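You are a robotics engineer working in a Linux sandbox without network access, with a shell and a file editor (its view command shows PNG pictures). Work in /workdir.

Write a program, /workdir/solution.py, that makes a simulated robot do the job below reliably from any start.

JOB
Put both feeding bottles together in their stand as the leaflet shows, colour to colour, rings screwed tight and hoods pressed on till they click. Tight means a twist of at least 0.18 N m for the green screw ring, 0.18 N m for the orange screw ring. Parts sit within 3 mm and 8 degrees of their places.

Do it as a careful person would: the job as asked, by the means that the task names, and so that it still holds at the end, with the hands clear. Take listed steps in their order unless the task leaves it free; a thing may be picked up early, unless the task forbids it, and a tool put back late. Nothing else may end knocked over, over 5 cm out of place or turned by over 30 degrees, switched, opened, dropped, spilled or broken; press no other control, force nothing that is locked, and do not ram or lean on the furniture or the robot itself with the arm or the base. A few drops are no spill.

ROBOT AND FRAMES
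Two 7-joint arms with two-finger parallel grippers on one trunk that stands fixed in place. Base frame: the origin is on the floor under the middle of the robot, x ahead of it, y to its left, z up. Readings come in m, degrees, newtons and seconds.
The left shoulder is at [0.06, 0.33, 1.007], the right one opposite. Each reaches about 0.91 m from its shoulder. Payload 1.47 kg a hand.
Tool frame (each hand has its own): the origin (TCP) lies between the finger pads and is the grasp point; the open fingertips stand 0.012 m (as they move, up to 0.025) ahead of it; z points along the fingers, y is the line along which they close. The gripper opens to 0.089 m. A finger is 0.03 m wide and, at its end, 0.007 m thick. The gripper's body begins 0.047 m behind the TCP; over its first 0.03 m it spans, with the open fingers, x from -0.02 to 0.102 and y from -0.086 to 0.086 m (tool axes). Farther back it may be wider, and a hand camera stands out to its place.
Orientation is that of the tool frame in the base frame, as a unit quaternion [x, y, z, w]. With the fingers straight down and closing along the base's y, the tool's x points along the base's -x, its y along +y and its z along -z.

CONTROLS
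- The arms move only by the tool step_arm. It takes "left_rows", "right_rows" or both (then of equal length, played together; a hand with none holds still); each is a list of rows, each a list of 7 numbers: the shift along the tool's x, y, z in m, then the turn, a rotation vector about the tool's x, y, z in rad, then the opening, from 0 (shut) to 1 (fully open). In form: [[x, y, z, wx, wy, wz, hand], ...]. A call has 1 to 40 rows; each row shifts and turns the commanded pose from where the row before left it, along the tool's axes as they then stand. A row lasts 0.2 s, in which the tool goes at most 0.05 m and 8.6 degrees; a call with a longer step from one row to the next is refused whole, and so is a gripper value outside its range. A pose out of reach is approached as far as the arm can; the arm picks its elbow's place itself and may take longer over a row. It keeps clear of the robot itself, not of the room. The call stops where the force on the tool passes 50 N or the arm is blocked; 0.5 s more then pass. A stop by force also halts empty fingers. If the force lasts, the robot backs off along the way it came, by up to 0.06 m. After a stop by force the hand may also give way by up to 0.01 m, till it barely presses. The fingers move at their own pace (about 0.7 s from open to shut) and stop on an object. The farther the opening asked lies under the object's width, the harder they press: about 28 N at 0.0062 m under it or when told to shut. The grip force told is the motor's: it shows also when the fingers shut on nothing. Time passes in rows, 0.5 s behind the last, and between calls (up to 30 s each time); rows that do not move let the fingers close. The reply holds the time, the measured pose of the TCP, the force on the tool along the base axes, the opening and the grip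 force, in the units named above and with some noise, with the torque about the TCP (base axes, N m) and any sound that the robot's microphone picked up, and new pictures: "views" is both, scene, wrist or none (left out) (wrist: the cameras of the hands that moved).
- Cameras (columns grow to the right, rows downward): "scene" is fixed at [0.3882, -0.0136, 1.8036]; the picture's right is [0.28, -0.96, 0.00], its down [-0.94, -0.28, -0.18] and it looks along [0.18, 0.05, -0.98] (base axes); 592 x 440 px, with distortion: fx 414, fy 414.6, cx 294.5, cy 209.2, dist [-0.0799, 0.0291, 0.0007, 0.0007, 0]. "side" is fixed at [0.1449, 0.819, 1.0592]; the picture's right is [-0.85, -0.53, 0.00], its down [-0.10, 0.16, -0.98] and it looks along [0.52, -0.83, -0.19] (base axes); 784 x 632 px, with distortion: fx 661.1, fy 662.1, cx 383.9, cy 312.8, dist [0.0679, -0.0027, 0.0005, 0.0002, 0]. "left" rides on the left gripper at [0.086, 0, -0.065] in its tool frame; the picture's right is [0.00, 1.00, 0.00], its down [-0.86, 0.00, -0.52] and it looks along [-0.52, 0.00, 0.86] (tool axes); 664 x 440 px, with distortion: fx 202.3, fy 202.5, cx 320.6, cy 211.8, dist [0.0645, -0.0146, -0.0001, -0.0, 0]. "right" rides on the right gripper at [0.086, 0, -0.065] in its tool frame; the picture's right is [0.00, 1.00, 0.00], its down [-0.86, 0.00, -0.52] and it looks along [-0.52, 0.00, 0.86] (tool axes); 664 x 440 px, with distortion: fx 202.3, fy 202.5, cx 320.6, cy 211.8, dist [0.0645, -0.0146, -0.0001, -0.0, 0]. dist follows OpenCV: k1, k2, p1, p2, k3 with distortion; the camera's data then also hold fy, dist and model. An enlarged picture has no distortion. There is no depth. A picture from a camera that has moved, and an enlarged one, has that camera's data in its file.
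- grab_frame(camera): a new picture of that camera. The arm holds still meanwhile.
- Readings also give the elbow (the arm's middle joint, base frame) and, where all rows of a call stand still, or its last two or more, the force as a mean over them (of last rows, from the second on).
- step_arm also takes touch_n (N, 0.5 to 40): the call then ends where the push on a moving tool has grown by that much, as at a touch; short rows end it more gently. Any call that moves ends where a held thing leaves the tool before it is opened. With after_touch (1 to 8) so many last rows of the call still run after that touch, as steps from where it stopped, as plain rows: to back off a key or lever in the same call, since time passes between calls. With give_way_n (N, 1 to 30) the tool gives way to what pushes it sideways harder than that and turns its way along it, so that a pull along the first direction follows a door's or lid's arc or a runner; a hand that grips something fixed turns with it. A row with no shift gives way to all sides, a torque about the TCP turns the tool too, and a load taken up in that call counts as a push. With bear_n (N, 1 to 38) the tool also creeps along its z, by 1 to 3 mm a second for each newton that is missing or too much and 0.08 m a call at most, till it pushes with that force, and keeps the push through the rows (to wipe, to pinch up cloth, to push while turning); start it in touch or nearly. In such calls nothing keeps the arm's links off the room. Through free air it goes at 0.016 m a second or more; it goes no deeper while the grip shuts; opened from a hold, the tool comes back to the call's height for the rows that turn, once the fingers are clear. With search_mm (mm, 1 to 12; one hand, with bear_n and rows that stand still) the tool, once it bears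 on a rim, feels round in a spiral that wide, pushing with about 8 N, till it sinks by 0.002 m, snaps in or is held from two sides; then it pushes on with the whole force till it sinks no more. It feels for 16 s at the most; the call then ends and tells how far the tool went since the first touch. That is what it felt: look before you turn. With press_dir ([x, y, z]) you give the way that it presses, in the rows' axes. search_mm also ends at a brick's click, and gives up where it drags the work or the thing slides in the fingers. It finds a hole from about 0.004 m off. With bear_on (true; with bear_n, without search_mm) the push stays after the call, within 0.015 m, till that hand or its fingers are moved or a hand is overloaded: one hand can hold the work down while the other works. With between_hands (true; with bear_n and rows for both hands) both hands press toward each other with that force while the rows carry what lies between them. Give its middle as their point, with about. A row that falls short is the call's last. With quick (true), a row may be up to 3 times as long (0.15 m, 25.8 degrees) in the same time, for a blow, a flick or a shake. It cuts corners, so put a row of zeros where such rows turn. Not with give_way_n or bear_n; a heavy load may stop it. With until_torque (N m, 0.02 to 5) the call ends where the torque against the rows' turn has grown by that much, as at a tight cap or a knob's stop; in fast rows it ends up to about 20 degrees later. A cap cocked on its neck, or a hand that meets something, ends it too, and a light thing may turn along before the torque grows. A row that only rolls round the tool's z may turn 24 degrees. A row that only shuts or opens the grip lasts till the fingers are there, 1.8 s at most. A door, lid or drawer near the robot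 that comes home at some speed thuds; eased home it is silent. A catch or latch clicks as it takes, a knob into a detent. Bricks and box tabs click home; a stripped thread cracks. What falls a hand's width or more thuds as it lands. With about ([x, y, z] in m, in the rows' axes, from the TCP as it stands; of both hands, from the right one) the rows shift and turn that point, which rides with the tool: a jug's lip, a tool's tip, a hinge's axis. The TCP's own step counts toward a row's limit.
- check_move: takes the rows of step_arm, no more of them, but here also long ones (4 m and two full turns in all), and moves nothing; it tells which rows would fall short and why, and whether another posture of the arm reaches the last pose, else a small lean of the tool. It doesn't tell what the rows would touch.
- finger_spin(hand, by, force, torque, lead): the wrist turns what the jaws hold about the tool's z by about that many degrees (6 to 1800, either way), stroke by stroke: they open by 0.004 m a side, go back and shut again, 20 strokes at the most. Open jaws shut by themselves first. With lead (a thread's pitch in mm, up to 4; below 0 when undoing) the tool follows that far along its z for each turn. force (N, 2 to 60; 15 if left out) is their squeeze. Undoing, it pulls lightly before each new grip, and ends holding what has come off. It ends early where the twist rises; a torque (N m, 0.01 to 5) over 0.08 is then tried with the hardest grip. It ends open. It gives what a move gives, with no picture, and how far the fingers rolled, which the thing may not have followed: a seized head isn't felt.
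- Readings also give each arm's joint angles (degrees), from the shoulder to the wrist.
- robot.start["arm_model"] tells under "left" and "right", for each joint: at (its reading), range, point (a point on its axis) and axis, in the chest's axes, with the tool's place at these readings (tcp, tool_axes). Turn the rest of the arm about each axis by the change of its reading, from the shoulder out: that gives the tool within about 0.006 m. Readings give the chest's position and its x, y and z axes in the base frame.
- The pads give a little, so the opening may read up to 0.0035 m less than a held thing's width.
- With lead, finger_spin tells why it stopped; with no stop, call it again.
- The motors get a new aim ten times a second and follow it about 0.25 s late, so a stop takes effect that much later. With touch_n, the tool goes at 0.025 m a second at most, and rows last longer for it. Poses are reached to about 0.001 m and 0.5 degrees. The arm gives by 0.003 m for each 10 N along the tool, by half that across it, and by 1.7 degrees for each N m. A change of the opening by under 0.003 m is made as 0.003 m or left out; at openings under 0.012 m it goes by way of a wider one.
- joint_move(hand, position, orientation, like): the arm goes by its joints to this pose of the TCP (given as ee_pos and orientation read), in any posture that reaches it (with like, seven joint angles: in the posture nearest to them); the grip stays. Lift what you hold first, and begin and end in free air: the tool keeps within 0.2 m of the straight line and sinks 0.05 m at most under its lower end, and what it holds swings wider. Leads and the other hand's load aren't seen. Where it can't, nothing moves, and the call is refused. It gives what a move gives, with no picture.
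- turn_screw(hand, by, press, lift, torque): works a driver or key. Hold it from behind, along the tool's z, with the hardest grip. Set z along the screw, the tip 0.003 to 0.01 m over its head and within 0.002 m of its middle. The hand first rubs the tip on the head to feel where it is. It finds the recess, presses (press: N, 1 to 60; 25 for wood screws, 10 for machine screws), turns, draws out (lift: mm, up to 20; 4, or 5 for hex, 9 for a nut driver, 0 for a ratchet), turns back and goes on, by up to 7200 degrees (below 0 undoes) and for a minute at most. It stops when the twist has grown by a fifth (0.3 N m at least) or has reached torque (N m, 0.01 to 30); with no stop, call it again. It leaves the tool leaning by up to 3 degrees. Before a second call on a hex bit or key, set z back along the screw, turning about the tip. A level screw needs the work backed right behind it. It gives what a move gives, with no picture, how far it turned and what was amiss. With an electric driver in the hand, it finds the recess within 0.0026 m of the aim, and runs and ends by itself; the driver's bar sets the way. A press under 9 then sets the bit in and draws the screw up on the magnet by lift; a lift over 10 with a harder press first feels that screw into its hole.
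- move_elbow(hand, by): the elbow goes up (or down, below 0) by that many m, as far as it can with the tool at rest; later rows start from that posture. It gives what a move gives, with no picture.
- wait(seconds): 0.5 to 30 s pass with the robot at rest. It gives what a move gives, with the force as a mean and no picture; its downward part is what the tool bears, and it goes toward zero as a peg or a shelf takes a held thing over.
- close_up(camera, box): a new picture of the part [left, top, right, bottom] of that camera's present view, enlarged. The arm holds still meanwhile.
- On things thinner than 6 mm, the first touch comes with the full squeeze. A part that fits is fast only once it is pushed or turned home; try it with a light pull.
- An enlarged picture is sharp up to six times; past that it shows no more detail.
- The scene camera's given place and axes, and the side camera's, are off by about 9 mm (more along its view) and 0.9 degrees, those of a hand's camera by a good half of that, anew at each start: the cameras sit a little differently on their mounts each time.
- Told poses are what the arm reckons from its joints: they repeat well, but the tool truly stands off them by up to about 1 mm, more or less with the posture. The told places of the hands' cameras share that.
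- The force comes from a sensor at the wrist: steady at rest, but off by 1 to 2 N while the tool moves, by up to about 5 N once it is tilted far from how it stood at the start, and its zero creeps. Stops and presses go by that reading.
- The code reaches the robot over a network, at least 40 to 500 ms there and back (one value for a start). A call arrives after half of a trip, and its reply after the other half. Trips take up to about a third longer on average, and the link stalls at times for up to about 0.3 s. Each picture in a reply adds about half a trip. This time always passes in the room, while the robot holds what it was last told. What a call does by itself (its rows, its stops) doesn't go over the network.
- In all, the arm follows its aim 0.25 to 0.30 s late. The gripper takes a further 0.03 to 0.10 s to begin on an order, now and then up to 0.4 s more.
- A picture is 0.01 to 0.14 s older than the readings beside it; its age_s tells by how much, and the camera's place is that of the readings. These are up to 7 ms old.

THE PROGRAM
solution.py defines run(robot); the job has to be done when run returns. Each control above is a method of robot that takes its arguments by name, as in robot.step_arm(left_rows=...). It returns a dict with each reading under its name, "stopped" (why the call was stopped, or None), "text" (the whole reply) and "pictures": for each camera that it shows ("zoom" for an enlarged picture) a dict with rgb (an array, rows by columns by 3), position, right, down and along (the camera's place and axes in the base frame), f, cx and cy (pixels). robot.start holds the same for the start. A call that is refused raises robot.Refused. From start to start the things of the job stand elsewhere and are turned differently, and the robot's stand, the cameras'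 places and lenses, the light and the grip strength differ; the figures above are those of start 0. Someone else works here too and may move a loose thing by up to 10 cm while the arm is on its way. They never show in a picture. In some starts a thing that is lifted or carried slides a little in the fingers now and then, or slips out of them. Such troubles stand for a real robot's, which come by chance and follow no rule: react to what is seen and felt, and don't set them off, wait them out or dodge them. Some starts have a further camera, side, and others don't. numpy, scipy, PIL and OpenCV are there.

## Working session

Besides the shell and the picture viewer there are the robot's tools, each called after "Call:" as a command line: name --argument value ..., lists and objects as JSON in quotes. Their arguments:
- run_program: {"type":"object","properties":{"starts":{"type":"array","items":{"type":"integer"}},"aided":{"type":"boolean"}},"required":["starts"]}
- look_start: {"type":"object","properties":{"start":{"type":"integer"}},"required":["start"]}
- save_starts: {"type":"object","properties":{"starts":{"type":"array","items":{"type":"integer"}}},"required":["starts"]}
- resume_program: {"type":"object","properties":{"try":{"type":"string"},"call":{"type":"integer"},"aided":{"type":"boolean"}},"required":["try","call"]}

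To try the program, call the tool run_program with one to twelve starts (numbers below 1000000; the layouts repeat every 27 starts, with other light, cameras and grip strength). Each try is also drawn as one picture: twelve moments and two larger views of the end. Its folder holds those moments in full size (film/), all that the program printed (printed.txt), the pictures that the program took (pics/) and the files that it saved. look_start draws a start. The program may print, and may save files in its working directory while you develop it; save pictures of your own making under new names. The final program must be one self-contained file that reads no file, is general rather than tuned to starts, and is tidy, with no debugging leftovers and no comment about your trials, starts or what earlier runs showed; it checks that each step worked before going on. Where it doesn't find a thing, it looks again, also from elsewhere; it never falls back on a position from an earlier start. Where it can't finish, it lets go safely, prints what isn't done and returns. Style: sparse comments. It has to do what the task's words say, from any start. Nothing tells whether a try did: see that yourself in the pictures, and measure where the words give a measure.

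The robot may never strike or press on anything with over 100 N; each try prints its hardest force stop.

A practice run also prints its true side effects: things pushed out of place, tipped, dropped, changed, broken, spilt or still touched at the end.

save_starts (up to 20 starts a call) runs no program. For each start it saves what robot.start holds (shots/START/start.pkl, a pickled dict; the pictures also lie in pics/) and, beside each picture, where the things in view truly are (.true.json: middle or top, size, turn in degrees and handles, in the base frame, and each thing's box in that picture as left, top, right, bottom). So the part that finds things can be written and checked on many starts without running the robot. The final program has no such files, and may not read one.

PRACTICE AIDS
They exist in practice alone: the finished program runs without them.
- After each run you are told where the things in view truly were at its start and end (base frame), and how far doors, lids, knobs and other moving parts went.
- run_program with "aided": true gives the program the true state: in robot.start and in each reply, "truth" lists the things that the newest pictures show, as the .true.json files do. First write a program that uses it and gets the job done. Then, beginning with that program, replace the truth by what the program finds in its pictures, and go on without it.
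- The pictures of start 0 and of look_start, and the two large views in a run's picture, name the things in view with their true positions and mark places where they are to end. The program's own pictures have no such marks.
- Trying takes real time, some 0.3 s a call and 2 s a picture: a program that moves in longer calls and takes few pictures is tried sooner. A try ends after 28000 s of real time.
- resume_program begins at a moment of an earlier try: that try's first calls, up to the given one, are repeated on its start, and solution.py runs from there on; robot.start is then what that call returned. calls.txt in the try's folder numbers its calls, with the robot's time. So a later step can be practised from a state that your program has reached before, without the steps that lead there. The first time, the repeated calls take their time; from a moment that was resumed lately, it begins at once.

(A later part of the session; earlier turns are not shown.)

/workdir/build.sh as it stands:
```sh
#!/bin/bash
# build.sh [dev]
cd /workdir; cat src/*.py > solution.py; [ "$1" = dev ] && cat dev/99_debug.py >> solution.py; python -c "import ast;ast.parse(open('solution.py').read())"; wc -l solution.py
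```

View /workdir/runs/036_start197/film.png

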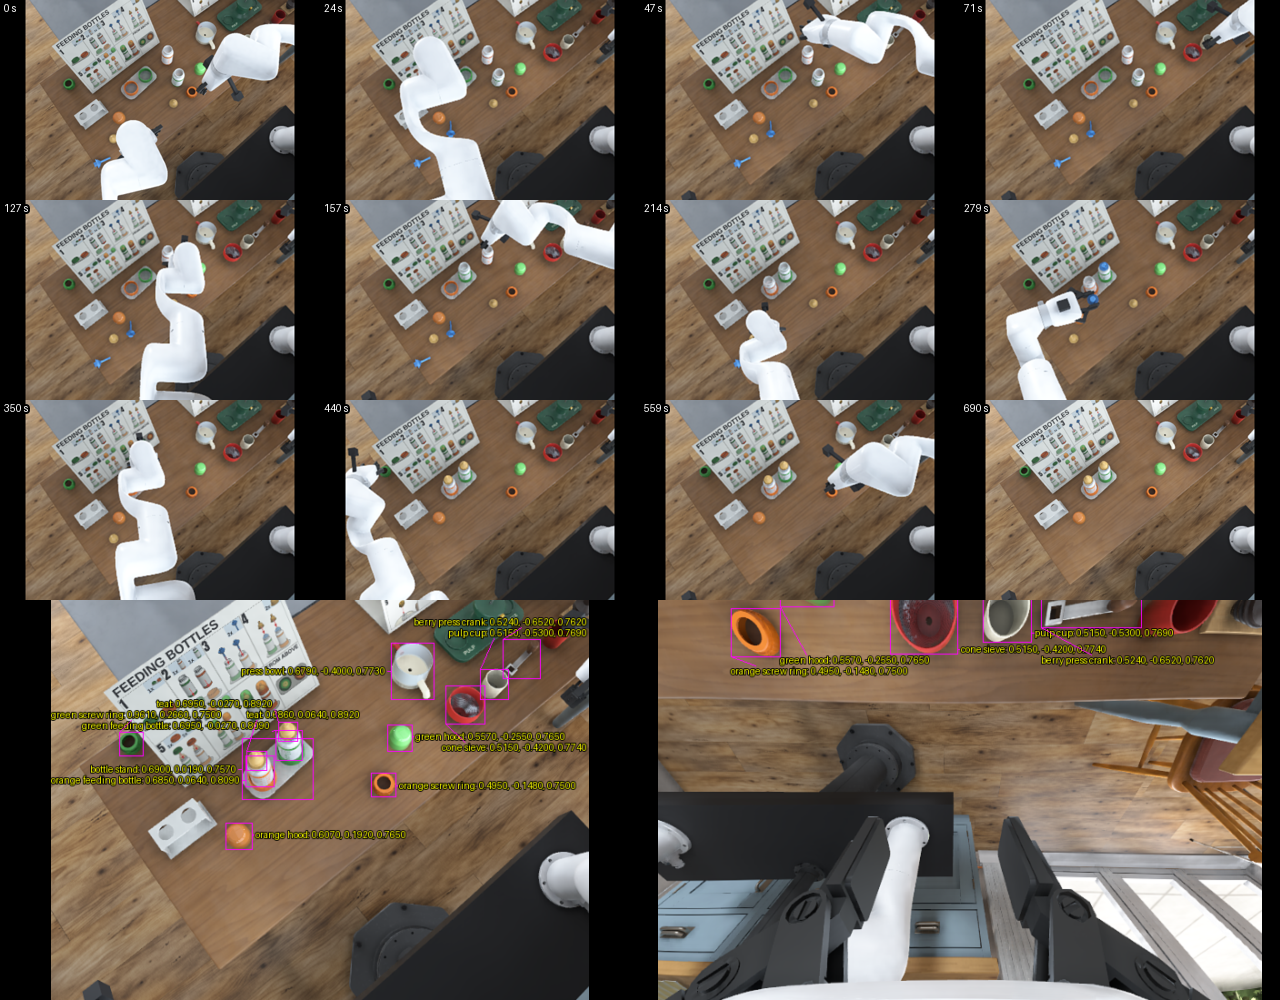

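```bash
cd /workdir && cp -r src src_036 && cp solution.py tmp/solution_036.py && ls runs/036_start197/pics | tail -n 75 | grep png | tr '\n' ' '; sed -n 255,330p runs/036_start197/calls.txt | tr '\n' ';'; cat src/70_plan.py
```

```text
282_zoom.png 295_zoom.png 300_zoom.png 303_zoom.png 306_zoom.png 310_zoom.png 313_zoom.png 316_zoom.png 321_zoom.png 324_zoom.png 327_zoom.png 331_zoom.png 334_zoom.png 337_zoom.png 343_zoom.png 346_zoom.png 349_zoom.png 352_zoom.png 355_zoom.png 358_zoom.png 364_zoom.png 367_zoom.png 370_zoom.png 373_zoom.png 376_zoom.png 379_zoom.png 385_zoom.png 388_zoom.png 391_zoom.png 394_zoom.png 397_zoom.png 400_zoom.png 405_zoom.png 409_zoom.png 412_zoom.png 415_zoom.png 418_zoom.png 421_zoom.png 255 444.0 s joint_move;256 445.2 s joint_move;257 446.4 s wait;258 446.7 s close_up;259 449.0 s step_arm;260 450.4 s joint_move;261 453.7 s joint_move;262 454.9 s wait;263 455.2 s close_up;264 458.0 s joint_move;265 459.2 s wait;266 459.4 s close_up;267 460.9 s joint_move;268 462.1 s wait;269 462.3 s close_up;270 464.1 s joint_move;271 465.4 s wait;272 465.6 s close_up;273 467.9 s joint_move;274 469.1 s wait;275 469.3 s close_up;276 471.4 s joint_move;277 472.6 s wait;278 472.9 s close_up;279 474.3 s joint_move;280 475.8 s wait;281 478.5 s joint_move;282 479.7 s wait;283 480.0 s close_up;284 481.9 s joint_move;285 483.1 s wait;286 483.4 s close_up;287 484.9 s joint_move;288 486.1 s wait;289 486.3 s close_up;290 488.9 s joint_move;291 490.1 s wait;292 490.4 s close_up;293 492.6 s joint_move;294 493.8 s wait;295 494.1 s close_up;296 496.2 s joint_move;297 497.4 s wait;298 497.8 s close_up;299 530.0 s joint_move;300 531.2 s wait;301 534.1 s joint_move;302 535.3 s wait;303 535.5 s close_up;304 538.1 s joint_move;305 539.4 s wait;306 539.6 s close_up;307 541.1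 s joint_move;308 542.4 s wait;309 542.6 s close_up;310 545.3 s joint_move;311 546.6 s wait;312 546.9 s close_up;313 549.0 s joint_move;314 550.3 s wait;315 550.5 s close_up;316 552.5 s joint_move;317 553.7 s wait;318 553.9 s close_up;319 555.3 s joint_move;320 556.5 s wait;321 559.4 s joint_move;322 560.6 s wait;323 560.9 s close_up;324 563.3 s joint_move;325 564.6 s wait;326 564.8 s close_up;327 566.4 s joint_move;328 567.6 s wait;329 567.8 s close_up;330 570.2 s joint_move;

# ---------------------------------------------------------------- choosing grasps

PAD, PLAY, RISE, LIFT, STRADDLE = 0.0153, 0.01, 0.13, 0.08, 0.045
WRISTS = (0, -100, 100)
ROLLS = pose(axes=turn(UP, np.arange(0, -360, -15)))
Plan = collections.namedtuple("Plan", "cost hand grasp grip joints slant", defaults=[False])
# The levels on a seated part up to which the stack is too wide for fingers that hold the part.
BRIMS = {"vent tube": 0.06, "hood": -0.0015}


@dataclasses.dataclass(eq=False)
class Grasp:
    """The width gripped, the levels between which the part has it, the opening to ask for,
    and the tool's poses on the part (by roll and variant) with the variants' costs."""

    width: float
    waist: tuple
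    order: float
    grips: np.ndarray
    costs: np.ndarray


def grip_poses(width, floor, tilts, inset=1):
    """Tool poses on a part, tilted from its axis (camera up), with the pads' lowest corner at the floor's height."""
    tilts = np.asarray(tilts, float)
    axes, side = tool_axes(0, -tilts), np.sign(tilts)
    corner = np.column_stack([-side * PAD, 0 * side, np.full(len(side), fingertip(width))])
    inward = np.column_stack([side * np.interp(abs(tilts), (0, 30), (PAD, 0.006)), 0 * side,
                              -np.interp(abs(tilts), (45, 90), (0.004, 0.012))])
    offset = axes @ corner[..., None] + inset * (axes @ inward[..., None]) * np.array([[1], [1], [0]])
    return ROLLS[:, None] @ pose(floor * UP - offset[..., 0], axes)


def grasp_of(width, waist, order, floors, tilts=range(-45, 91, 15), **options):
    grips = np.concatenate([grip_poses(width, floor, tilts, **options) for floor in floors], 1)
    return Grasp(width, waist, order, grips, np.tile(0.2 * np.maximum(-np.array(tilts), 0), len(floors)))


def pinch_of(width, waist, order, levels, depths, cost=0, tilts=range(-165, 181, 15), sides=(-0.011, 0, 0.011)):
    """Tool poses with the fingertips by these depths past the part's axis, at these levels."""
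    variants = list(itertools.product(levels, depths, tilts, sides))
    grips = [pose(level * UP, tool_axes(0, -tilt)) @ pose((side, 0, depth - fingertip(width)))
             for level, depth, tilt, side in variants]
    costs = [cost + 300 * abs(side) for *_, side in variants]
    return Grasp(width, waist, order, ROLLS[:, None] @ np.array(grips), np.array(costs))


def overhang(kind, width, grips):
    """How far over its seat a part has to be let go, so that fingers which stand out under it stay off the stack."""
    corners = apply(grips, lattice((-PAD, PAD), [0], [fingertip(width)], 0)[:, :3])
    return np.maximum(BRIMS.get(kind, -1) + 2 * MM - corners[..., 2].min(-1), 0)


def for_vent(grasp):
    """Tilted by about 53 degrees, the camera sees a vent tube end-on, and cannot tell how it hangs."""
    tilts = np.degrees(np.arctan2(grasp.grips[0, :, 2, 0], -grasp.grips[0, :, 2, 2]))
    fall = overhang("vent tube", grasp.width, grasp.grips[0])
    costs = grasp.costs + 25 * ramp(np.abs(tilts - 53), 30, 15) + 10 * ramp(fall, 0.016, 0.032)
    return dataclasses.replace(grasp, costs=costs)


GRASPS = {"bottle": [grasp_of(0.054, (0.002, 0.091), 0.046, [0.056])],
          "vent tube": [for_vent(grasp_of(0.021, (0.063, 0.072), 0.01, [0.064], range(-90, 91, 10))),
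                        for_vent(pinch_of(0.041, (0.06, 0.061), 0.035, [0.0605], (0.0145, 0.011), 0,
                                          range(-90, 91, 15), (-0.008, 0, 0.008)))],
          "teat": [grasp_of(0.031, (0.002, 0.019), 0.027, [0.0045])],
          "screw ring": [grasp_of(0.0546, (0.001, 0.019), 0.046, [0.0025])],
          "hood": [grasp_of(0.0548, (0, 0.03), 0.0485, [0.004])]}
# Grasps that serve only to fetch a part out of a corner, or to turn it over.
FETCHING = {"bottle": [pinch_of(0.054, (0.002, 0.091), 0.046, (0.03, 0.06), [0.014], 8)],
            "vent tube": [pinch_of(0.041, (0.06, 0.061), 0.035, [0.0605], (0.013, 0.006)),
                          pinch_of(0.008, (0, 0.043), 0, (0.012, 0.022, 0.032), (0.008, 0.004)),
                          pinch_of(0.008, (0, 0.043), 0, (0.008, 0.013, 0.018, 0.025), [0.0015], 5)],
            "teat": [pinch_of(0.0404, (0, 0.002), 0.0345, [0.001], (0.013, 0.007), 5)],
            "screw ring": [pinch_of(0.0546, (0.001, 0.019), 0.046, [0.006], (0.014, 0.007), 5)],
            "hood": [pinch_of(0.0548, (0, 0.03), 0.0485, (0.006, 0.02), [0.012], 8)]}
HOLDING = grasp_of(0.054, None, 0.044, (0.039, 0.047), (55, 65, 75, 85))
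SCREWING = grasp_of(0.0546, None, 0.046, [SEATS["screw ring"] - 0.002], (-30, -20, -10, 0, 10, 20, 30, 45, 60))
PRESSING = grasp_of(0.013, None, 0.013, [SEATS["hood"] + SHAPES["hood"].height], range(0, 46, 15), inset=0)


def looseness(grasp, attitude):
    """The cost of how little the part, held in this attitude, may slide down between the pads before it is out."""
    slides = np.multiply.outer(np.array([4, 5, 6, 7, 8.5, 10, 12, 14]) * MM, -attitude[2, :3])
    points = (np.linspace(*grasp.waist, 9)[:, None, None] * UP + slides).reshape(-1, 3)
    x, _, z = np.moveaxis(apply(inverse(grasp.grips), points), -1, 0)
    on_pad = (np.abs(x) < PAD) & (np.abs(fingertip(grasp.width) - 0.02 - z) < 0.02)
    return 2.5 * np.sum(~on_pad.reshape(*x.shape[:2], 9, -1).any(2), -1)


def squeeze(room):
    return np.where(room < 1.5 * MM, np.inf, 40 * ramp(room, 12 * MM, 2 * MM) ** 2)


def backed_off(tools, distances, slant=False):
    """Poses on the way to the tool poses: straight down, and at last so that the fingers straddle the part."""
    y, z = tools[..., :3, 1], tools[..., :3, 2]
    way, near = -z if slant else unit(UP - y[..., 2:] * y), np.minimum(distances, STRADDLE)
    return shifted(tools, np.multiply.outer(near, way - UP) + np.multiply.outer(distances, UP + 0 * way))


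def posture_cost(rig, hand, q, but):
    arm, links = hand.arm, hand.arm.spheres(q)[..., 3:, :]
    room = np.min([rig.scene.room(links, but), headroom(links), apart(links, TRUNK)], 0)
    return (squeeze(room / 2) + 25 * ramp(arm.slack(q), 25, 0) ** 2 + 25 * ramp(np.degrees(q[..., 3]), 55, 25) ** 2
            + np.abs(q[..., [2, 4, 6]]) @ (2, 1, 1))


def crowding(scene, tools, width, rise, but, target, slant):
    """The cost of what stands near the gripper's way down into each tool pose."""
    shut = carried(tools, hand_spheres(width))
    swept = carried(backed_off(tools, rise * np.linspace(0, 1, 9) ** 1.7, slant), hand_spheres(width + PLAY))
    room = np.minimum(scene.room(swept, but, 12 * MM).min(0), scene.room(shut, but, 12 * MM))
    cost = squeeze(room) + squeeze(3 * np.minimum(headroom(shut), headroom(swept[0])))
    if target:
        cost[(gap_to([target], swept[..., :3], swept[..., 3] + MM) - swept[..., 3]).min((0, 2)) < 0.5 * MM] = np.inf
    return cost


def batches(cost, size=300):
    """The indices of the finite costs, in portions that spare the memory."""
    live = np.flatnonzero(np.isfinite(cost))
    return [live[first:first + size] for first in range(0, len(live), size)]


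def rate(rig, hand, tools, width, rise, but, target=None, slant=False):
    """The cost of coming down into each tool pose, and the joint angles from which that way begins."""
    shape, tools, arm = tools.shape[:-2], tools.reshape(-1, 4, 4), hand.arm
    lean = angle(tools[:, :3, 2], -UP)
    usable = (lean < 100) & (np.abs(tools[:, 2, 1]) < 0.8) & (arm.stretch(tools) < 0.645)
    usable[usable] = headroom(carried(tools[usable], hand_spheres(width))) > 0
    cost, joints = np.where(usable, 0.15 * lean, np.inf), np.zeros((len(tools), 7))
    for live in batches(cost):
        cost[live] += crowding(rig.scene, tools[live], width, rise, but, target, slant)
    for live in batches(cost):
        way = backed_off(tools[live], rise * np.linspace(1, 0, 4), slant)
        tops, reached = arm.postures(way[0], WRISTS)
        path, good = arm.follow(tops, np.tile(way, (1, len(WRISTS), 1, 1)))
        strain = np.where(reached & good, posture_cost(rig, hand, path, but).max(0), np.inf).reshape(len(WRISTS), -1)
        cost[live] += strain.min(0)
        joints[live] = tops.reshape(len(WRISTS), -1, 7)[strain.argmin(0), np.arange(len(live))]
    return cost.reshape(shape), joints.reshape(*shape, 7)


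def cheapest(rig, hand, grasp, grips, cost, joints):
    """The plan of least cost; after a setback chance has a say, so that the next try differs."""
    choice = np.unravel_index(np.argmin(cost + rig.chance(cost.shape)), cost.shape)
    return Plan(cost[choice], hand, grasp, grips[choice], joints[choice])


def best(plans):
    return min(plans, key=lambda plan: plan.cost)


def setting_ways(part):
    """The attitudes in which a part may be let go, with their costs. A teat that is only tipped drops onto its base."""
    ways = [(way, 60 * rank) for rank, way in enumerate(resting_ways(part.shape))]
    return ways + [(leaning(part.shape, tip), tip - 15) for tip in (20, 30, 40) if part.kind == "teat"]


def at_rest(place):
    return pose((*place[:2, 3], TABLE)) if place[2, 2] > 0.7 else place


def setting_cost(part, grasp):
    """For each variant of the grasp, the cost of the best way in which it can set the part down."""
    ways, costs = map(np.array, zip(*setting_ways(part)))
    tools = ways[:, None, None] @ grasp.grips[::12]
    able = (angle(tools[..., :3, 2], -UP) < 70) & (headroom(carried(tools, hand_spheres(grasp.width))) > -3 * MM)
    return np.where(able.any(1), costs[:, None], 240).min(0)


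def plan_pick(rig, hand, part, grasp, stack=None, slant=False):
    """How to take the part so that the same hand can seat it on the stack, or else set it down."""
    cost, joints = rate(rig, hand, part.pose @ grasp.grips, grasp.width, RISE, [part], part, slant)
    usable = np.isfinite(cost).any(0)
    if stack is None:
        cost += setting_cost(part, grasp)
    elif usable.any():
        tools = seat_pose(part, stack) @ grasp.grips[:, usable]
        cost[:, usable] += rate(rig, hand, tools, grasp.width, LIFT, [part, stack])[0].min(0)
        cost += looseness(grasp, stack.pose)
    cost += looseness(grasp, part.pose) + grasp.costs + 5 * slant
    return cheapest(rig, hand, grasp, grasp.grips, cost, joints)._replace(slant=slant)


def plan_transfer(rig, part, stack):
    return best(plan_pick(rig, hand, part, grasp, stack) for hand in rig.hands for grasp in GRASPS[part.kind])


def easiest(parts, planner):
    """The best of the parts' plans, and its part."""
    return min(((planner(part), part) for part in parts), key=lambda pair: pair[0].cost)


def plan_fetch(rig, part):
    return best(plan_pick(rig, hand, part, grasp, slant=slant) for hand in rig.hands for slant in (False, True)
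                for grasp in GRASPS[part.kind][:1] + FETCHING[part.kind])


def plan_lift(rig, hand):
    """Two shifts that bring the part just gripped out from among its neighbours, or straight off a stack."""
    if any(np.linalg.norm((stack.foot - hand.held.middle)[:2]) < 0.03 for stack in rig.scene.stacks):
        return STRADDLE * UP, 0.1 * UP
    slants = [turn(UP, range(0, 360, 30)) @ way for way in ((0.03, 0, 0.035), (0.05, 0, 0.018))]
    firsts = np.vstack([STRADDLE * UP, *slants])
    lasts = np.column_stack([firsts[:, :2], np.full(len(firsts), 0.1)])
    ways = np.concatenate([np.linspace(0 * firsts, firsts, 8)[1:], np.linspace(firsts, lasts, 5)[1:]])
    tools = shifted(hand.aim, ways)
    room = rig.scene.room(carried(tools, hand.spheres()), [hand.held], 8 * MM)
    reached = hand.arm.follow(np.tile(hand.joints, (len(firsts), 1)), tools[[3, 6, -1]])[1]
    choice = np.argmin(np.sum(np.maximum(5 * MM - room, 0), 0) + 0.1 * np.hypot(*firsts.T[:2]) + ~reached)
    return firsts[choice], lasts[choice]


def landing(hand, places):
    """The tool poses that set the held part down in these places, and how far it falls where the fingers stand out."""
    tools = places @ inverse(hand.grip)
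    fall = np.clip(3 * MM - headroom(carried(tools, hand_spheres(hand.grasp.width))), 0, 16 * MM)
    return shifted(tools, fall[..., None] * UP), fall


def plan_put(rig, hand, stack):
    """A free place on the table for the part in the hand, from which it is easily brought to the stack."""
    part, scene, options = hand.held, rig.scene, []
    spots = GRID[::4, ::4].reshape(-1, 3)
    bounds = ConvexHull(scene.area).equations
    spots = spots[(spots[:, :2] @ bounds[:, :2].T + bounds[:, 2]).max(1) < -0.01]
    room = np.minimum(scene.room(with_radii(spots[:, None] + 0.015 * UP, 0), [part], 0.09), 0.09)
    wish = np.linalg.norm(spots[:, :2] - (0.5, part.foot[1] / 3), axis=1) - 6 * room + rig.chance(len(spots)) / 100
    present, tried = part.pose, 0
    while tried < 4 and np.isfinite(wish).any():
        spot = spots[wish.argmin()]
        wish[np.linalg.norm(spots - spot, axis=1) < 0.07] = np.inf
        for way, way_cost in setting_ways(part):
            places = pose(spot - TABLE * UP) @ ROLLS[:, None] @ way @ (ROLLS if way[2, 2] < 0.99 else ROLLS[:1])
            tools, fall = landing(hand, places)
            cost, joints = rate(rig, hand, tools, hand.grasp.width, RISE, [part])
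            cost += way_cost + 100 * ramp(fall, 6 * MM, 16 * MM)
            cost += squeeze(scene.room(with_radii(apply(places[:, :1], part.shape.cloud), 0.01), [part]))
            for roll in np.argsort(cost.min(1))[:12:4]:
                plan = cheapest(rig, hand, hand.grasp, places[roll], cost[roll], joints[roll])
                if plan.cost < min((option.cost for option in options), default=np.inf):
                    part.pose = at_rest(plan.grip)
                    options.append(plan._replace(cost=plan.cost + min(plan_transfer(rig, part, stack).cost, 200)))
                    part.pose = present
        tried += bool(options)
    if not options:
        raise Trouble(f"there is no place to put the {part} down")
    return best(options)


def plan_hold(rig, stack):
    """A side grasp on the bottle for one hand, and a stroke round the ring for the other that keeps clear of it."""
    holds, grips = HOLDING.grips, SCREWING.grips
    found = np.inf, None, None, 0
    for holder in rig.hands:
        screwer = rig.other(holder)
        hold_cost, hold_joints = rate(rig, holder, stack.pose @ holds, HOLDING.width, RISE + 0.02, [stack])
        tools = shifted(stack.pose @ grips, -THREAD * UP)
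        cost, joints = rate(rig, screwer, tools, SCREWING.width, RISE, [stack])
        for steps in (6, 4, 2):
            strokes = np.array([np.roll(tools, -k, 0) for k in range(steps + 1)])
            stroke_cost = np.max([np.roll(cost, -k, 0) for k in range(steps + 1)], 0) + 8 * (6 - steps)
            live = np.isfinite(stroke_cost)
            if not live.any():
                continue
            way = np.concatenate([backed_off(strokes[0, live], RISE * np.array([2, 1]) / 3), strokes[:, live]])
            path, good = screwer.arm.follow(joints[live], way)
            strain = posture_cost(rig, screwer, path, [stack]).max(0)
            stroke_cost = np.where(good, stroke_cost[live] + strain / 2, np.inf)
            jaws, links = carried(way, hand_spheres(SCREWING.width + PLAY)), screwer.arm.spheres(path)
            for flat in np.argsort(hold_cost, None):
                hold = np.unravel_index(flat, hold_cost.shape)
                worth = np.flatnonzero(hold_cost[hold] + stroke_cost < found[0])
                if len(worth):
                    tool = stack.pose @ holds[hold]
                    q = holder.arm.solve(tool[None], hold_joints[hold], 10, posture=False)[0][0]
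                    fingers, arm = carried(tool, hand_spheres(HOLDING.width)), holder.arm.spheres(q)
                    room = np.min([apart(jaws[:, worth], fingers), apart(jaws[:, worth], arm) / 3,
                                   apart(links[:, worth], np.vstack([fingers, arm])) / 4], (0, 1))
                    total = hold_cost[hold] + stroke_cost[worth] + squeeze(room) + rig.chance(room.shape)
                    if total.min() < found[0]:
                        k = worth[total.argmin()]
                        found = (total.min(), Plan(hold_cost[hold], holder, HOLDING, holds[hold], hold_joints[hold]),
                                 Plan(stroke_cost[k], screwer, SCREWING, grips[live][k], joints[live][k]), 15 * steps)
    if found[1] is None:
        raise Trouble(f"the two hands find no room at the {stack}")
    return found[1:]
```

```bash
cd /workdir && sed -n 232,262p runs/036_start197/calls.txt | tr '\n' ';'; echo; ls runs/036_start197/pics | grep png | tr '\n' ' '; cat tmp/mz.py | head -30; cat tmp/l.py
```

```text
232 396.7 s close_up;233 405.3 s step_arm;234 405.5 s close_up;235 407.1 s step_arm;236 408.5 s step_arm;237 409.8 s step_arm;238 410.0 s close_up;239 411.9 s step_arm;240 413.4 s joint_move;241 416.3 s joint_move;242 418.4 s joint_move;243 419.6 s wait;244 419.8 s close_up;245 424.3 s step_arm;246 424.6 s close_up;247 425.6 s step_arm;248 429.5 s step_arm;249 431.1 s step_arm;250 432.3 s wait;251 433.6 s wait;252 436.5 s step_arm;253 440.4 s step_arm;254 441.9 s step_arm;255 444.0 s joint_move;256 445.2 s joint_move;257 446.4 s wait;258 446.7 s close_up;259 449.0 s step_arm;260 450.4 s joint_move;261 453.7 s joint_move;262 454.9 s wait;
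000_left.png 000_right.png 000_scene.png 000_side.png 009_zoom.png 011_zoom.png 015_zoom.png 018_zoom.png 022_zoom.png 025_zoom.png 029_zoom.png 032_zoom.png 036_zoom.png 044_zoom.png 046_zoom.png 050_zoom.png 053_zoom.png 057_zoom.png 060_zoom.png 064_zoom.png 067_zoom.png 071_zoom.png 079_zoom.png 081_zoom.png 090_zoom.png 093_zoom.png 097_zoom.png 100_zoom.png 105_zoom.png 114_zoom.png 116_zoom.png 124_zoom.png 130_zoom.png 133_zoom.png 137_zoom.png 141_zoom.png 149_zoom.png 152_zoom.png 160_zoom.png 165_zoom.png 168_zoom.png 172_zoom.png 176_zoom.png 181_zoom.png 184_zoom.png 191_zoom.png 196_zoom.png 199_zoom.png 203_zoom.png 207_zoom.png 212_zoom.png 215_zoom.png 222_zoom.png 225_zoom.png 229_zoom.png 232_zoom.png 236_zoom.png 240_zoom.png 244_zoom.png 246_zoom.png 254_zoom.png 258_zoom.png 261_zoom.png 265_zoom.png 267_zoom.png 269_zoom.png 273_zoom.png 280_zoom.png 282_zoom.png 295_zoom.png 300_zoom.png 303_zoom.png 306_zoom.png 310_zoom.png 313_zoom.png 316_zoom.png 321_zoom.png 324_zoom.png 327_zoom.png 331_zoom.png 334_zoom.png 337_zoom.png 343_zoom.png 346_zoom.png 349_zoom.png 352_zoom.png 355_zoom.png 358_zoom.png 364_zoom.png 367_zoom.png 370_zoom.png 373_zoom.png 376_zoom.png 379_zoom.png 385_zoom.png 388_zoom.png 391_zoom.png 394_zoom.png 397_zoom.png 400_zoom.png 405_zoom.png 409_zoom.png 412_zoom.png 415_zoom.png 418_zoom.png 421_zoom.png import cv2,glob,numpy as np,sys
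d=sys.argv[1] if len(sys.argv)>1 and sys.argv[1]!='-' else sorted(glob.glob('runs/*'))[-1]
pat=sys.argv[2] if len(sys.argv)>2 else '*zoom*'
cols=int(sys.argv[3]) if len(sys.argv)>3 else 3
w=int(sys.argv[4]) if len(sys.argv)>4 else 520
f=sorted(glob.glob(d+'/pics/'+pat+'.png'))
if len(sys.argv)>5: f=eval('f['+sys.argv[5]+']')
I=[]
for x in f:
    im=cv2.imread(x); h=int(w*0.8); s=min(w/im.shape[1],h/im.shape[0]); im=cv2.resize(im,None,fx=s,fy=s,interpolation=cv2.INTER_AREA)
    o=np.zeros((h,w,3),np.uint8); o[:im.shape[0],:im.shape[1]]=im[:h,:w]; cv2.putText(o,x.split('/')[-1][:-4],(3,14),0,0.5,(0,255,255),1); I.append(o)
while len(I)%cols: I.append(I[0]*0)
cv2.imwrite('tmp/a.png',np.vstack([np.hstack(I[i:i+cols]) for i in range(0,len(I),cols)]))
print(d,len(f))
# l.py RUN from to [all]: compact log
import sys,re,glob
f=glob.glob(f'/workdir/runs/{sys.argv[1]}*')[0]+'/printed.txt'; a,b=int(sys.argv[2]),int(sys.argv[3]); full=len(sys.argv)>4
for l in open(f):
    m=re.match(r'\s*(\d+) ',l)
    if not m or not a<=int(m[1])<=b: continue
    if not full and (' miss ' in l or '. joint' in l or 'REFUSED' in l or '  from [' in l): continue
    l=re.sub(r"\['stopped in row (\d+) \(\w+ hand\): the force on the tool changed.*",r'TOUCH\1',l); l=re.sub(r'\s+',' ',l).replace('[ ','[').replace(' ]',']').replace('. step_ ','').replace('screw ring','ring').replace('blue vent tube','vent').replace('tan teat','teat')
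    print(l.strip()[:150])
```

```bash
cd /workdir && python3 tmp/mz.py runs/036_start197 '2[6-9]*zoom*' 3 430 '0:7'; ls -la runs/036_start197/pics | grep -E "2[5-9]._zoom.png"; grep -c close_up runs/036_start197/calls.txt; head -258 runs/036_start197/calls.txt | grep -c close_up; ls runs/036_start197/pics | grep zoom.png | sed -n '58,66p' | tr '\n' ' '
```

```text
runs/036_start197 7
-rw-r--r-- 1 agent agent 444900 Jan  1  1970 254_zoom.png
-rw-r--r-- 1 agent agent 505007 Jan  1  1970 258_zoom.png
-rw-r--r-- 1 agent agent 489478 Jan  1  1970 261_zoom.png
-rw-r--r-- 1 agent agent 482932 Jan  1  1970 265_zoom.png
-rw-r--r-- 1 agent agent 483091 Jan  1  1970 267_zoom.png
-rw-r--r-- 1 agent agent 483600 Jan  1  1970 269_zoom.png
-rw-r--r-- 1 agent agent 451355 Jan  1  1970 273_zoom.png
-rw-r--r-- 1 agent agent 431736 Jan  1  1970 280_zoom.png
-rw-r--r-- 1 agent agent 437412 Jan  1  1970 282_zoom.png
-rw-r--r-- 1 agent agent 429440 Jan  1  1970 295_zoom.png
102
66
258_zoom.png 261_zoom.png 265_zoom.png 267_zoom.png 269_zoom.png 273_zoom.png 280_zoom.png 282_zoom.png 295_zoom.png 
```

View /workdir/tmp/a.png

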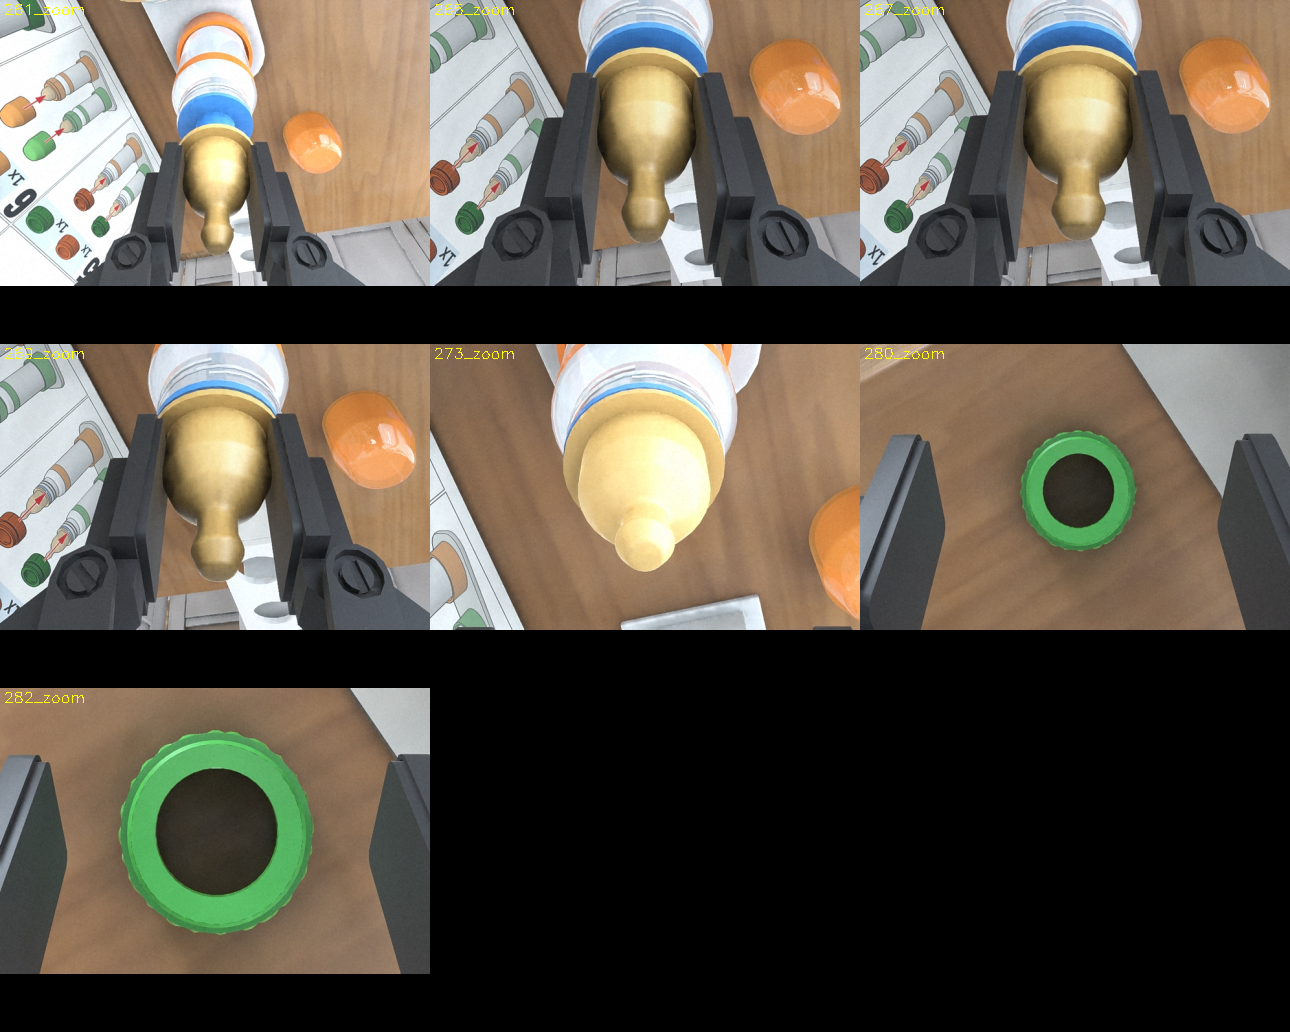

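```bash
cd /workdir && ./build.sh dev
```

```text
2058 solution.py
```

Call:
run_program --starts '[197]' --aided true

```text
start 197: the program ran to its end; ended at 1072 s after 632 calls; force stops 0; side effects: none; picture: runs/037_start197/film.png
truly, at the start (base frame, m): bottle stand middle [0.69, 0.019, 0.757], turned 96.0 degrees; green feeding bottle middle [0.58, -0.13, 0.799], turned -167.0 degrees; vent tube middle [0.5, 0.363, 0.754], turned 156.0 degrees; teat middle [0.55, 0.268, 0.761], turned 96.0 degrees; orange feeding bottle middle [0.697, -0.163, 0.799], turned -127.0 degrees; vent tube middle [0.537, 0.18, 0.754], turned -120.0 degrees; teat middle [0.508, -0.047, 0.761], turned 98.0 degrees; green screw ring middle [0.893, 0.285, 0.75], turned 73.0 degrees; green hood middle [0.557, -0.255, 0.765], turned -59.0 degrees; orange screw ring middle [0.495, -0.148, 0.75], turned -60.0 degrees; orange hood middle [0.607, 0.192, 0.765], turned 98.0 degrees; cone sieve middle [0.515, -0.42, 0.774], turned -90.0 degrees; drip rack middle [0.7, 0.28, 0.774], turned -90.0 degrees; press bowl middle [0.679, -0.4, 0.773], turned -12.0 degrees
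truly, at the end (base frame, m): bottle stand middle [0.69, 0.018, 0.757], turned 95.0 degrees; green feeding bottle middle [0.695, -0.028, 0.809], turned -151.0 degrees; vent tube middle [0.685, 0.064, 0.845], turned -39.0 degrees; teat middle [0.686, 0.064, 0.892], turned 81.0 degrees; orange feeding bottle middle [0.686, 0.064, 0.809], turned -98.0 degrees; vent tube middle [0.695, -0.028, 0.845], turned 133.0 degrees; teat middle [0.695, -0.028, 0.892], turned 112.0 degrees; green screw ring middle [0.695, -0.028, 0.866], turned -89.0 degrees; green hood middle [0.695, -0.028, 0.895], turned -44.0 degrees; orange screw ring middle [0.686, 0.064, 0.866], turned 143.0 degrees; orange hood middle [0.686, 0.064, 0.895], turned 82.0 degrees; cone sieve middle [0.515, -0.42, 0.774], turned -90.0 degrees; pulp cup middle [0.515, -0.53, 0.769], turned -90.0 degrees; berry press crank middle [0.524, -0.652, 0.762], turned -84.0 degrees; press bowl middle [0.679, -0.4, 0.773], turned -12.0 degrees
                                                                                                                                                                                                                                                                                                                                                                                                                                                                                                                                                                                                                                                                                                                                                                                                                                                                                                                                                                                                                                                                                                                                                                                                                                                                                                                                                                                                                                               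                                                                                                                                                                                                                                                                                                                                                                                                                                                                                                                                                                                                                                                                                                                                                                                                                                                                                                                                                                                                                                                                   
END calls 632 real 1684 cpu 124 ['245:the green screw ring is not where it was']
```

```bash
cd /workdir && python3 tmp/l.py 037_start197 238 275
```

```text
238 l 2 [682.6 63.6 977.] F [0. -0.1 -0.7] Tz 0.00 op 64.5 0.1
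243 fit green ring sup 0.99 n 172 mv [-0.9 -0.1 0.] 0.0 err [0.5 -0. 0.5] tilt 0.0/0
244 l 18 [888.3 288.2 813.8] F [-0.8 1.3 1.8] Tz -0.06 op 64.5 0.0
245 fit green ring sup 0.08 n 172 mv [-0.4 0.1 0.] 0.0 err [-17.9 -48. 0.5] tilt 0.0/0
245 fit green ring sup 0.13 n 172 mv [0.7 1.1 0.] 0.0 err [-8.8 -38.9 0.5] tilt 0.0/0
245 !! TROUBLE the green ring is not where it was
245 > recover
246 l 16 [887.8 287.7 964.7] F [-1.1 1.4 1.9] Tz -0.05 op 64.5 0.1
246 > survey
```

```bash
cd /workdir && cat > solution.py <<'E'
def run(robot):
    s = robot.start
    print({k: s[k] for k in s if k.startswith('left_') and 'joint' not in k})
    r = robot.grab_frame(camera='left')
    print([(t['name'], t['centre'], t['yaw']) for t in r.get('truth', []) if 'ring' in t['name']])
E
cat src/10_kin.py | sed -n 95,237p
```

```text
def lattice(xs, ys, zs, radius):
    return np.array([(x, y, z, radius) for x in xs for y in ys for z in zs])


def with_radii(centres, radii):
    return np.concatenate([centres, np.broadcast_to(radii, centres.shape[:-1])[..., None]], -1)


def carried(T, spheres):
    return with_radii(apply(T, spheres[:, :3]), spheres[:, 3])


def apart(spheres, others):
    """The least gap between each set of spheres and the others."""
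    flat = spheres.reshape(-1, 4)
    gaps = (cdist(flat[:, :3], others[:, :3]) - others[:, 3]).min(1) - flat[:, 3]
    return gaps.reshape(spheres.shape[:-1]).min(-1)


TRUNK = np.vstack([lattice([0.06], (-0.33, 0.33), (0.7, 0.8, 0.9), 0.08), lattice([0], [0], (0.05, 0.35), 0.22)])


def hand_spheres(width):
    """Rows of x, y, z, radius in the tool frame."""
    w, tip = width / 2 / MM, fingertip(width) / MM
    swing = np.arcsin((w - 9) / 55)
    knuckle = np.array([35 + 56 * np.sin(swing + 0.56), -91 + 56 * np.cos(swing + 0.56)])
    root, joint = np.array([35, -91]), np.array([w + 11, tip - 46])
    links = [a + s * (b - a) for a, b in ((root, knuckle), (joint, knuckle)) for s in (0.3, 0.6, 0.85)]
    side = np.vstack([
        lattice((-12.8, -6.4, 0, 6.4, 12.8), [w + 3.2], tip - np.array([3.2, 11, 19, 28, 37]), 3.2),
        lattice((-4.5, 4.5), [w + 10], tip - np.array([12, 20, 28, 36]), 3.6),
        lattice((-7, 7), [joint[0]], [joint[1], joint[1] - 9], 8),
        [(0, y, z, 10) for y, z in links]])
    body = np.vstack([
        lattice((-14, 0, 14), (-41, -21, 0, 21, 41), [-58], 12),
        lattice((-11, 11), (-34, 0, 34), [-78], 19),
        lattice((-9, 9), (-27, 0, 27), (-104, -130), 27),
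        lattice([-47], (-10, 10), (-90, -107), 13),
        lattice([89], [0], [-73], 22),
        [(45, 0, -111, 9), (58, 0, -102, 9), (71, 0, -92, 9)]])
    return np.vstack([side, side * (1, -1, 1, 1), body]) * MM


class Arm:
    """Kinematics of one arm, for whole batches of joint angles (radians)."""

    POSTURE = np.array([0, 0.05, 1, 0, 0.15, 0, 0.1])

    def __init__(self, start, hand):
        model = start["arm_model"][hand]
        chest = pose(start["chest position"], np.array(start["chest axes"]).T)
        self.at = np.radians(model["at"])
        self.low, self.high = np.radians(model["range"]).T
        self.points = apply(chest, np.array(model["point"]))
        self.axes = unit(np.array(model["axis"]) @ chest[:3, :3].T)
        axes = Rotation.from_matrix(np.array(model["tool_axes"]).T).as_matrix()
        self.tool = chest @ pose(model["tcp"], axes)
        self.shoulder = self.points[1]
        self.cross = np.cross(np.eye(3), self.axes[:, None])
        shoulder, upper, elbow, wrist, flange = self.points[[1, 2, 3, 4, 6]]
        forearm = self.axes[4] * np.sign(self.axes[4] @ (elbow - wrist))
        links = [(2, shoulder + s * (upper - shoulder), 0.08) for s in (0, 0.35, 0.7)]
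        links += [(3, elbow, 0.085)]
        links += [(4, wrist + s * forearm, 0.066) for s in (0.07, 0.14, 0.21, 0.28)]
        links += [(4, wrist + s * self.axes[5], 0.06) for s in (-0.045, 0, 0.045)]
        links += [(4, wrist + 0.07 * forearm + s * self.axes[5], 0.06) for s in (-0.04, 0.04)]
        links += [(5, flange - s * self.tool[:3, 2], 0.05) for s in (0.015, 0.055, 0.1)]
        self.link = np.array([link[0] for link in links])
        self.centres = np.array([link[1] for link in links])
        self.radii = np.array([link[2] for link in links])

    def frames(self, q):
        d = (q - self.at)[..., None, None]
        R = np.eye(3) + np.sin(d) * self.cross + (1 - np.cos(d)) * (self.cross @ self.cross)
        F = pose(self.points - (R @ self.points[..., None])[..., 0], R)
        for j in range(1, 7):
            F[..., j, :, :] = F[..., j - 1, :, :] @ F[..., j, :, :]
        return F

    def forward(self, q):
        return self.frames(q)[..., 6, :, :] @ self.tool

    def spheres(self, q):
        F = self.frames(q)[..., self.link, :, :]
        return with_radii((F[..., :3, :3] @ self.centres[..., None])[..., 0] + F[..., :3, 3], self.radii)

    def stretch(self, tools):
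        """How far the wrist is from the shoulder with the tool in these poses, at the least."""
        return np.linalg.norm(tools[..., :3, 3] - 0.247 * tools[..., :3, 2] - self.shoulder, axis=-1) - 0.076

    def slack(self, q):
        """Degrees left to the nearest joint limit."""
        return np.degrees(np.minimum(q - self.low, self.high - q).min(-1))

    def solve(self, goals, q, rounds=30, posture=True):
        """Joint angles for each goal, starting from q, and whether they reach it."""
        q = np.array(np.broadcast_to(q, (len(goals), 7)))
        for k in range(rounds + 1):
            F = self.frames(q)
            T = F[:, 6] @ self.tool
            spin = Rotation.from_matrix(goals[:, :3, :3] @ np.swapaxes(T[:, :3, :3], 1, 2)).as_rotvec()
            miss = np.hstack([goals[:, :3, 3] - T[:, :3, 3], 0.25 * spin])
            if k == rounds:
                return q, np.linalg.norm(miss, axis=1) < 0.7 * MM
            axes = (F[..., :3, :3] @ self.axes[..., None])[..., 0]
            points = (F[..., :3, :3] @ self.points[..., None])[..., 0] + F[..., :3, 3]
            Jt = np.concatenate([np.cross(axes, T[:, None, :3, 3] - points), 0.25 * axes], 2)
            J = np.swapaxes(Jt, 1, 2)
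            wish = np.zeros_like(q)
            if posture and k < rounds - 6:
                wish = np.clip(q, self.low + 0.5, self.high - 0.5) - q - 0.3 * self.POSTURE * q
            damping = 1e-5 + 0.05 * np.sum(miss ** 2, 1)
            rest = miss[..., None] - J @ wish[..., None]
            step = wish + (Jt @ np.linalg.solve(J @ Jt + damping[:, None, None] * np.eye(6), rest))[..., 0]
            step /= np.maximum(1, np.abs(step).max(1, keepdims=True) / 0.5)
            q = q + step
            if posture and k < rounds // 2:
                q[:, 6] = (q[:, 6] + np.pi) % (2 * np.pi) - np.pi
            q = np.clip(q, self.low, self.high)

    def postures(self, goals, wrists=(0,)):
        """Elbow-up solutions for the goals, one set for each seed of the forearm's roll."""
        out = goals[:, :3, 3] - 0.2 * goals[:, :3, 2] - self.shoulder
        found = []
        for wrist in wrists:
            q = np.tile(np.radians([0, 15, 0, 100, wrist, 60, 0]), (len(goals), 1))
            q[:, 0] = np.arctan2(out[:, 1], out[:, 0]) * self.axes[0, 2]
            x = self.forward(q)[:, :3, :2]
            roll = np.arctan2(*np.einsum("nij,ni->jn", x, goals[:, :3, 0])[::-1])
            q[:, 6] = roll * (self.axes[6] @ self.tool[:3, 2])
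            found.append(self.solve(goals, q))
        return np.concatenate([f[0] for f in found]), np.concatenate([f[1] for f in found])

    def follow(self, q, goals):
        """The joint path along which the arm itself would track the goals (steps, batch, 4, 4)."""
        path, good = [], np.ones(len(q), bool)
        for goal in goals:
            q, reached = self.solve(goal, q, 4, posture=False)
            good &= reached & (self.slack(q) > 3)
            path.append(q)
        return np.array(path), good
```

Call:
resume_program --try "036_start197" --call 248 --aided true

```text
start 197: the program ran to its end; ended at 430 s after 1 calls; force stops 0; side effects: none; picture: runs/038_start197/film.png
truly, at the start (base frame, m): bottle stand middle [0.69, 0.019, 0.757], turned 96.0 degrees; green feeding bottle middle [0.58, -0.13, 0.799], turned -167.0 degrees; vent tube middle [0.5, 0.363, 0.754], turned 156.0 degrees; teat middle [0.55, 0.268, 0.761], turned 96.0 degrees; orange feeding bottle middle [0.697, -0.163, 0.799], turned -127.0 degrees; vent tube middle [0.537, 0.18, 0.754], turned -120.0 degrees; teat middle [0.508, -0.047, 0.761], turned 98.0 degrees; green screw ring middle [0.893, 0.285, 0.75], turned 73.0 degrees; green hood middle [0.557, -0.255, 0.765], turned -59.0 degrees; orange screw ring middle [0.495, -0.148, 0.75], turned -60.0 degrees; orange hood middle [0.607, 0.192, 0.765], turned 98.0 degrees; cone sieve middle [0.515, -0.42, 0.774], turned -90.0 degrees; drip rack middle [0.7, 0.28, 0.774], turned -90.0 degrees; press bowl middle [0.679, -0.4, 0.773], turned -12.0 degrees
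truly, at the end (base frame, m): bottle stand middle [0.69, 0.019, 0.757], turned 96.0 degrees; green feeding bottle middle [0.695, -0.027, 0.809], turned -151.0 degrees; vent tube middle [0.686, 0.063, 0.845], turned -41.0 degrees; teat middle [0.686, 0.064, 0.892], turned -10.0 degrees; orange feeding bottle middle [0.685, 0.064, 0.809], turned -97.0 degrees; vent tube middle [0.695, -0.027, 0.845], turned 133.0 degrees; teat middle [0.695, -0.027, 0.892], turned 113.0 degrees; green screw ring middle [0.961, 0.266, 0.75], turned 72.0 degrees; green hood middle [0.557, -0.255, 0.765], turned -59.0 degrees; orange screw ring middle [0.495, -0.148, 0.75], turned -60.0 degrees; orange hood middle [0.607, 0.192, 0.765], turned 98.0 degrees; drip rack middle [0.7, 0.28, 0.774], turned -90.0 degrees; leaflet middle [0.885, 0.016, 0.873], turned -88.0 degrees; cone sieve middle [0.515, -0.42, 0.774], turned -90.0 degrees; pulp cup middle [0.515, -0.53, 0.769], turned -90.0 degrees; berry press crank middle [0.524, -0.652, 0.762], turned -84.0 degrees
{'left_ee_pos': [0.8875, 0.2881, 0.7681], 'left_orientation': [0.892, -0.239, 0.37, 0.1], 'left_wrist_force': [-1.3, 1.1, 2.1], 'left_ft_torque': [-0.01, 0.07, -0.02], 'left_opening': 0.0645, 'left_grasp_force': 0.0, 'left_elbow': [0.3541, 0.363, 1.0421]}
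[('green screw ring', [0.961, 0.266, 0.75], 72.0), ('orange screw ring', [0.495, -0.148, 0.75], -60.0)]
```

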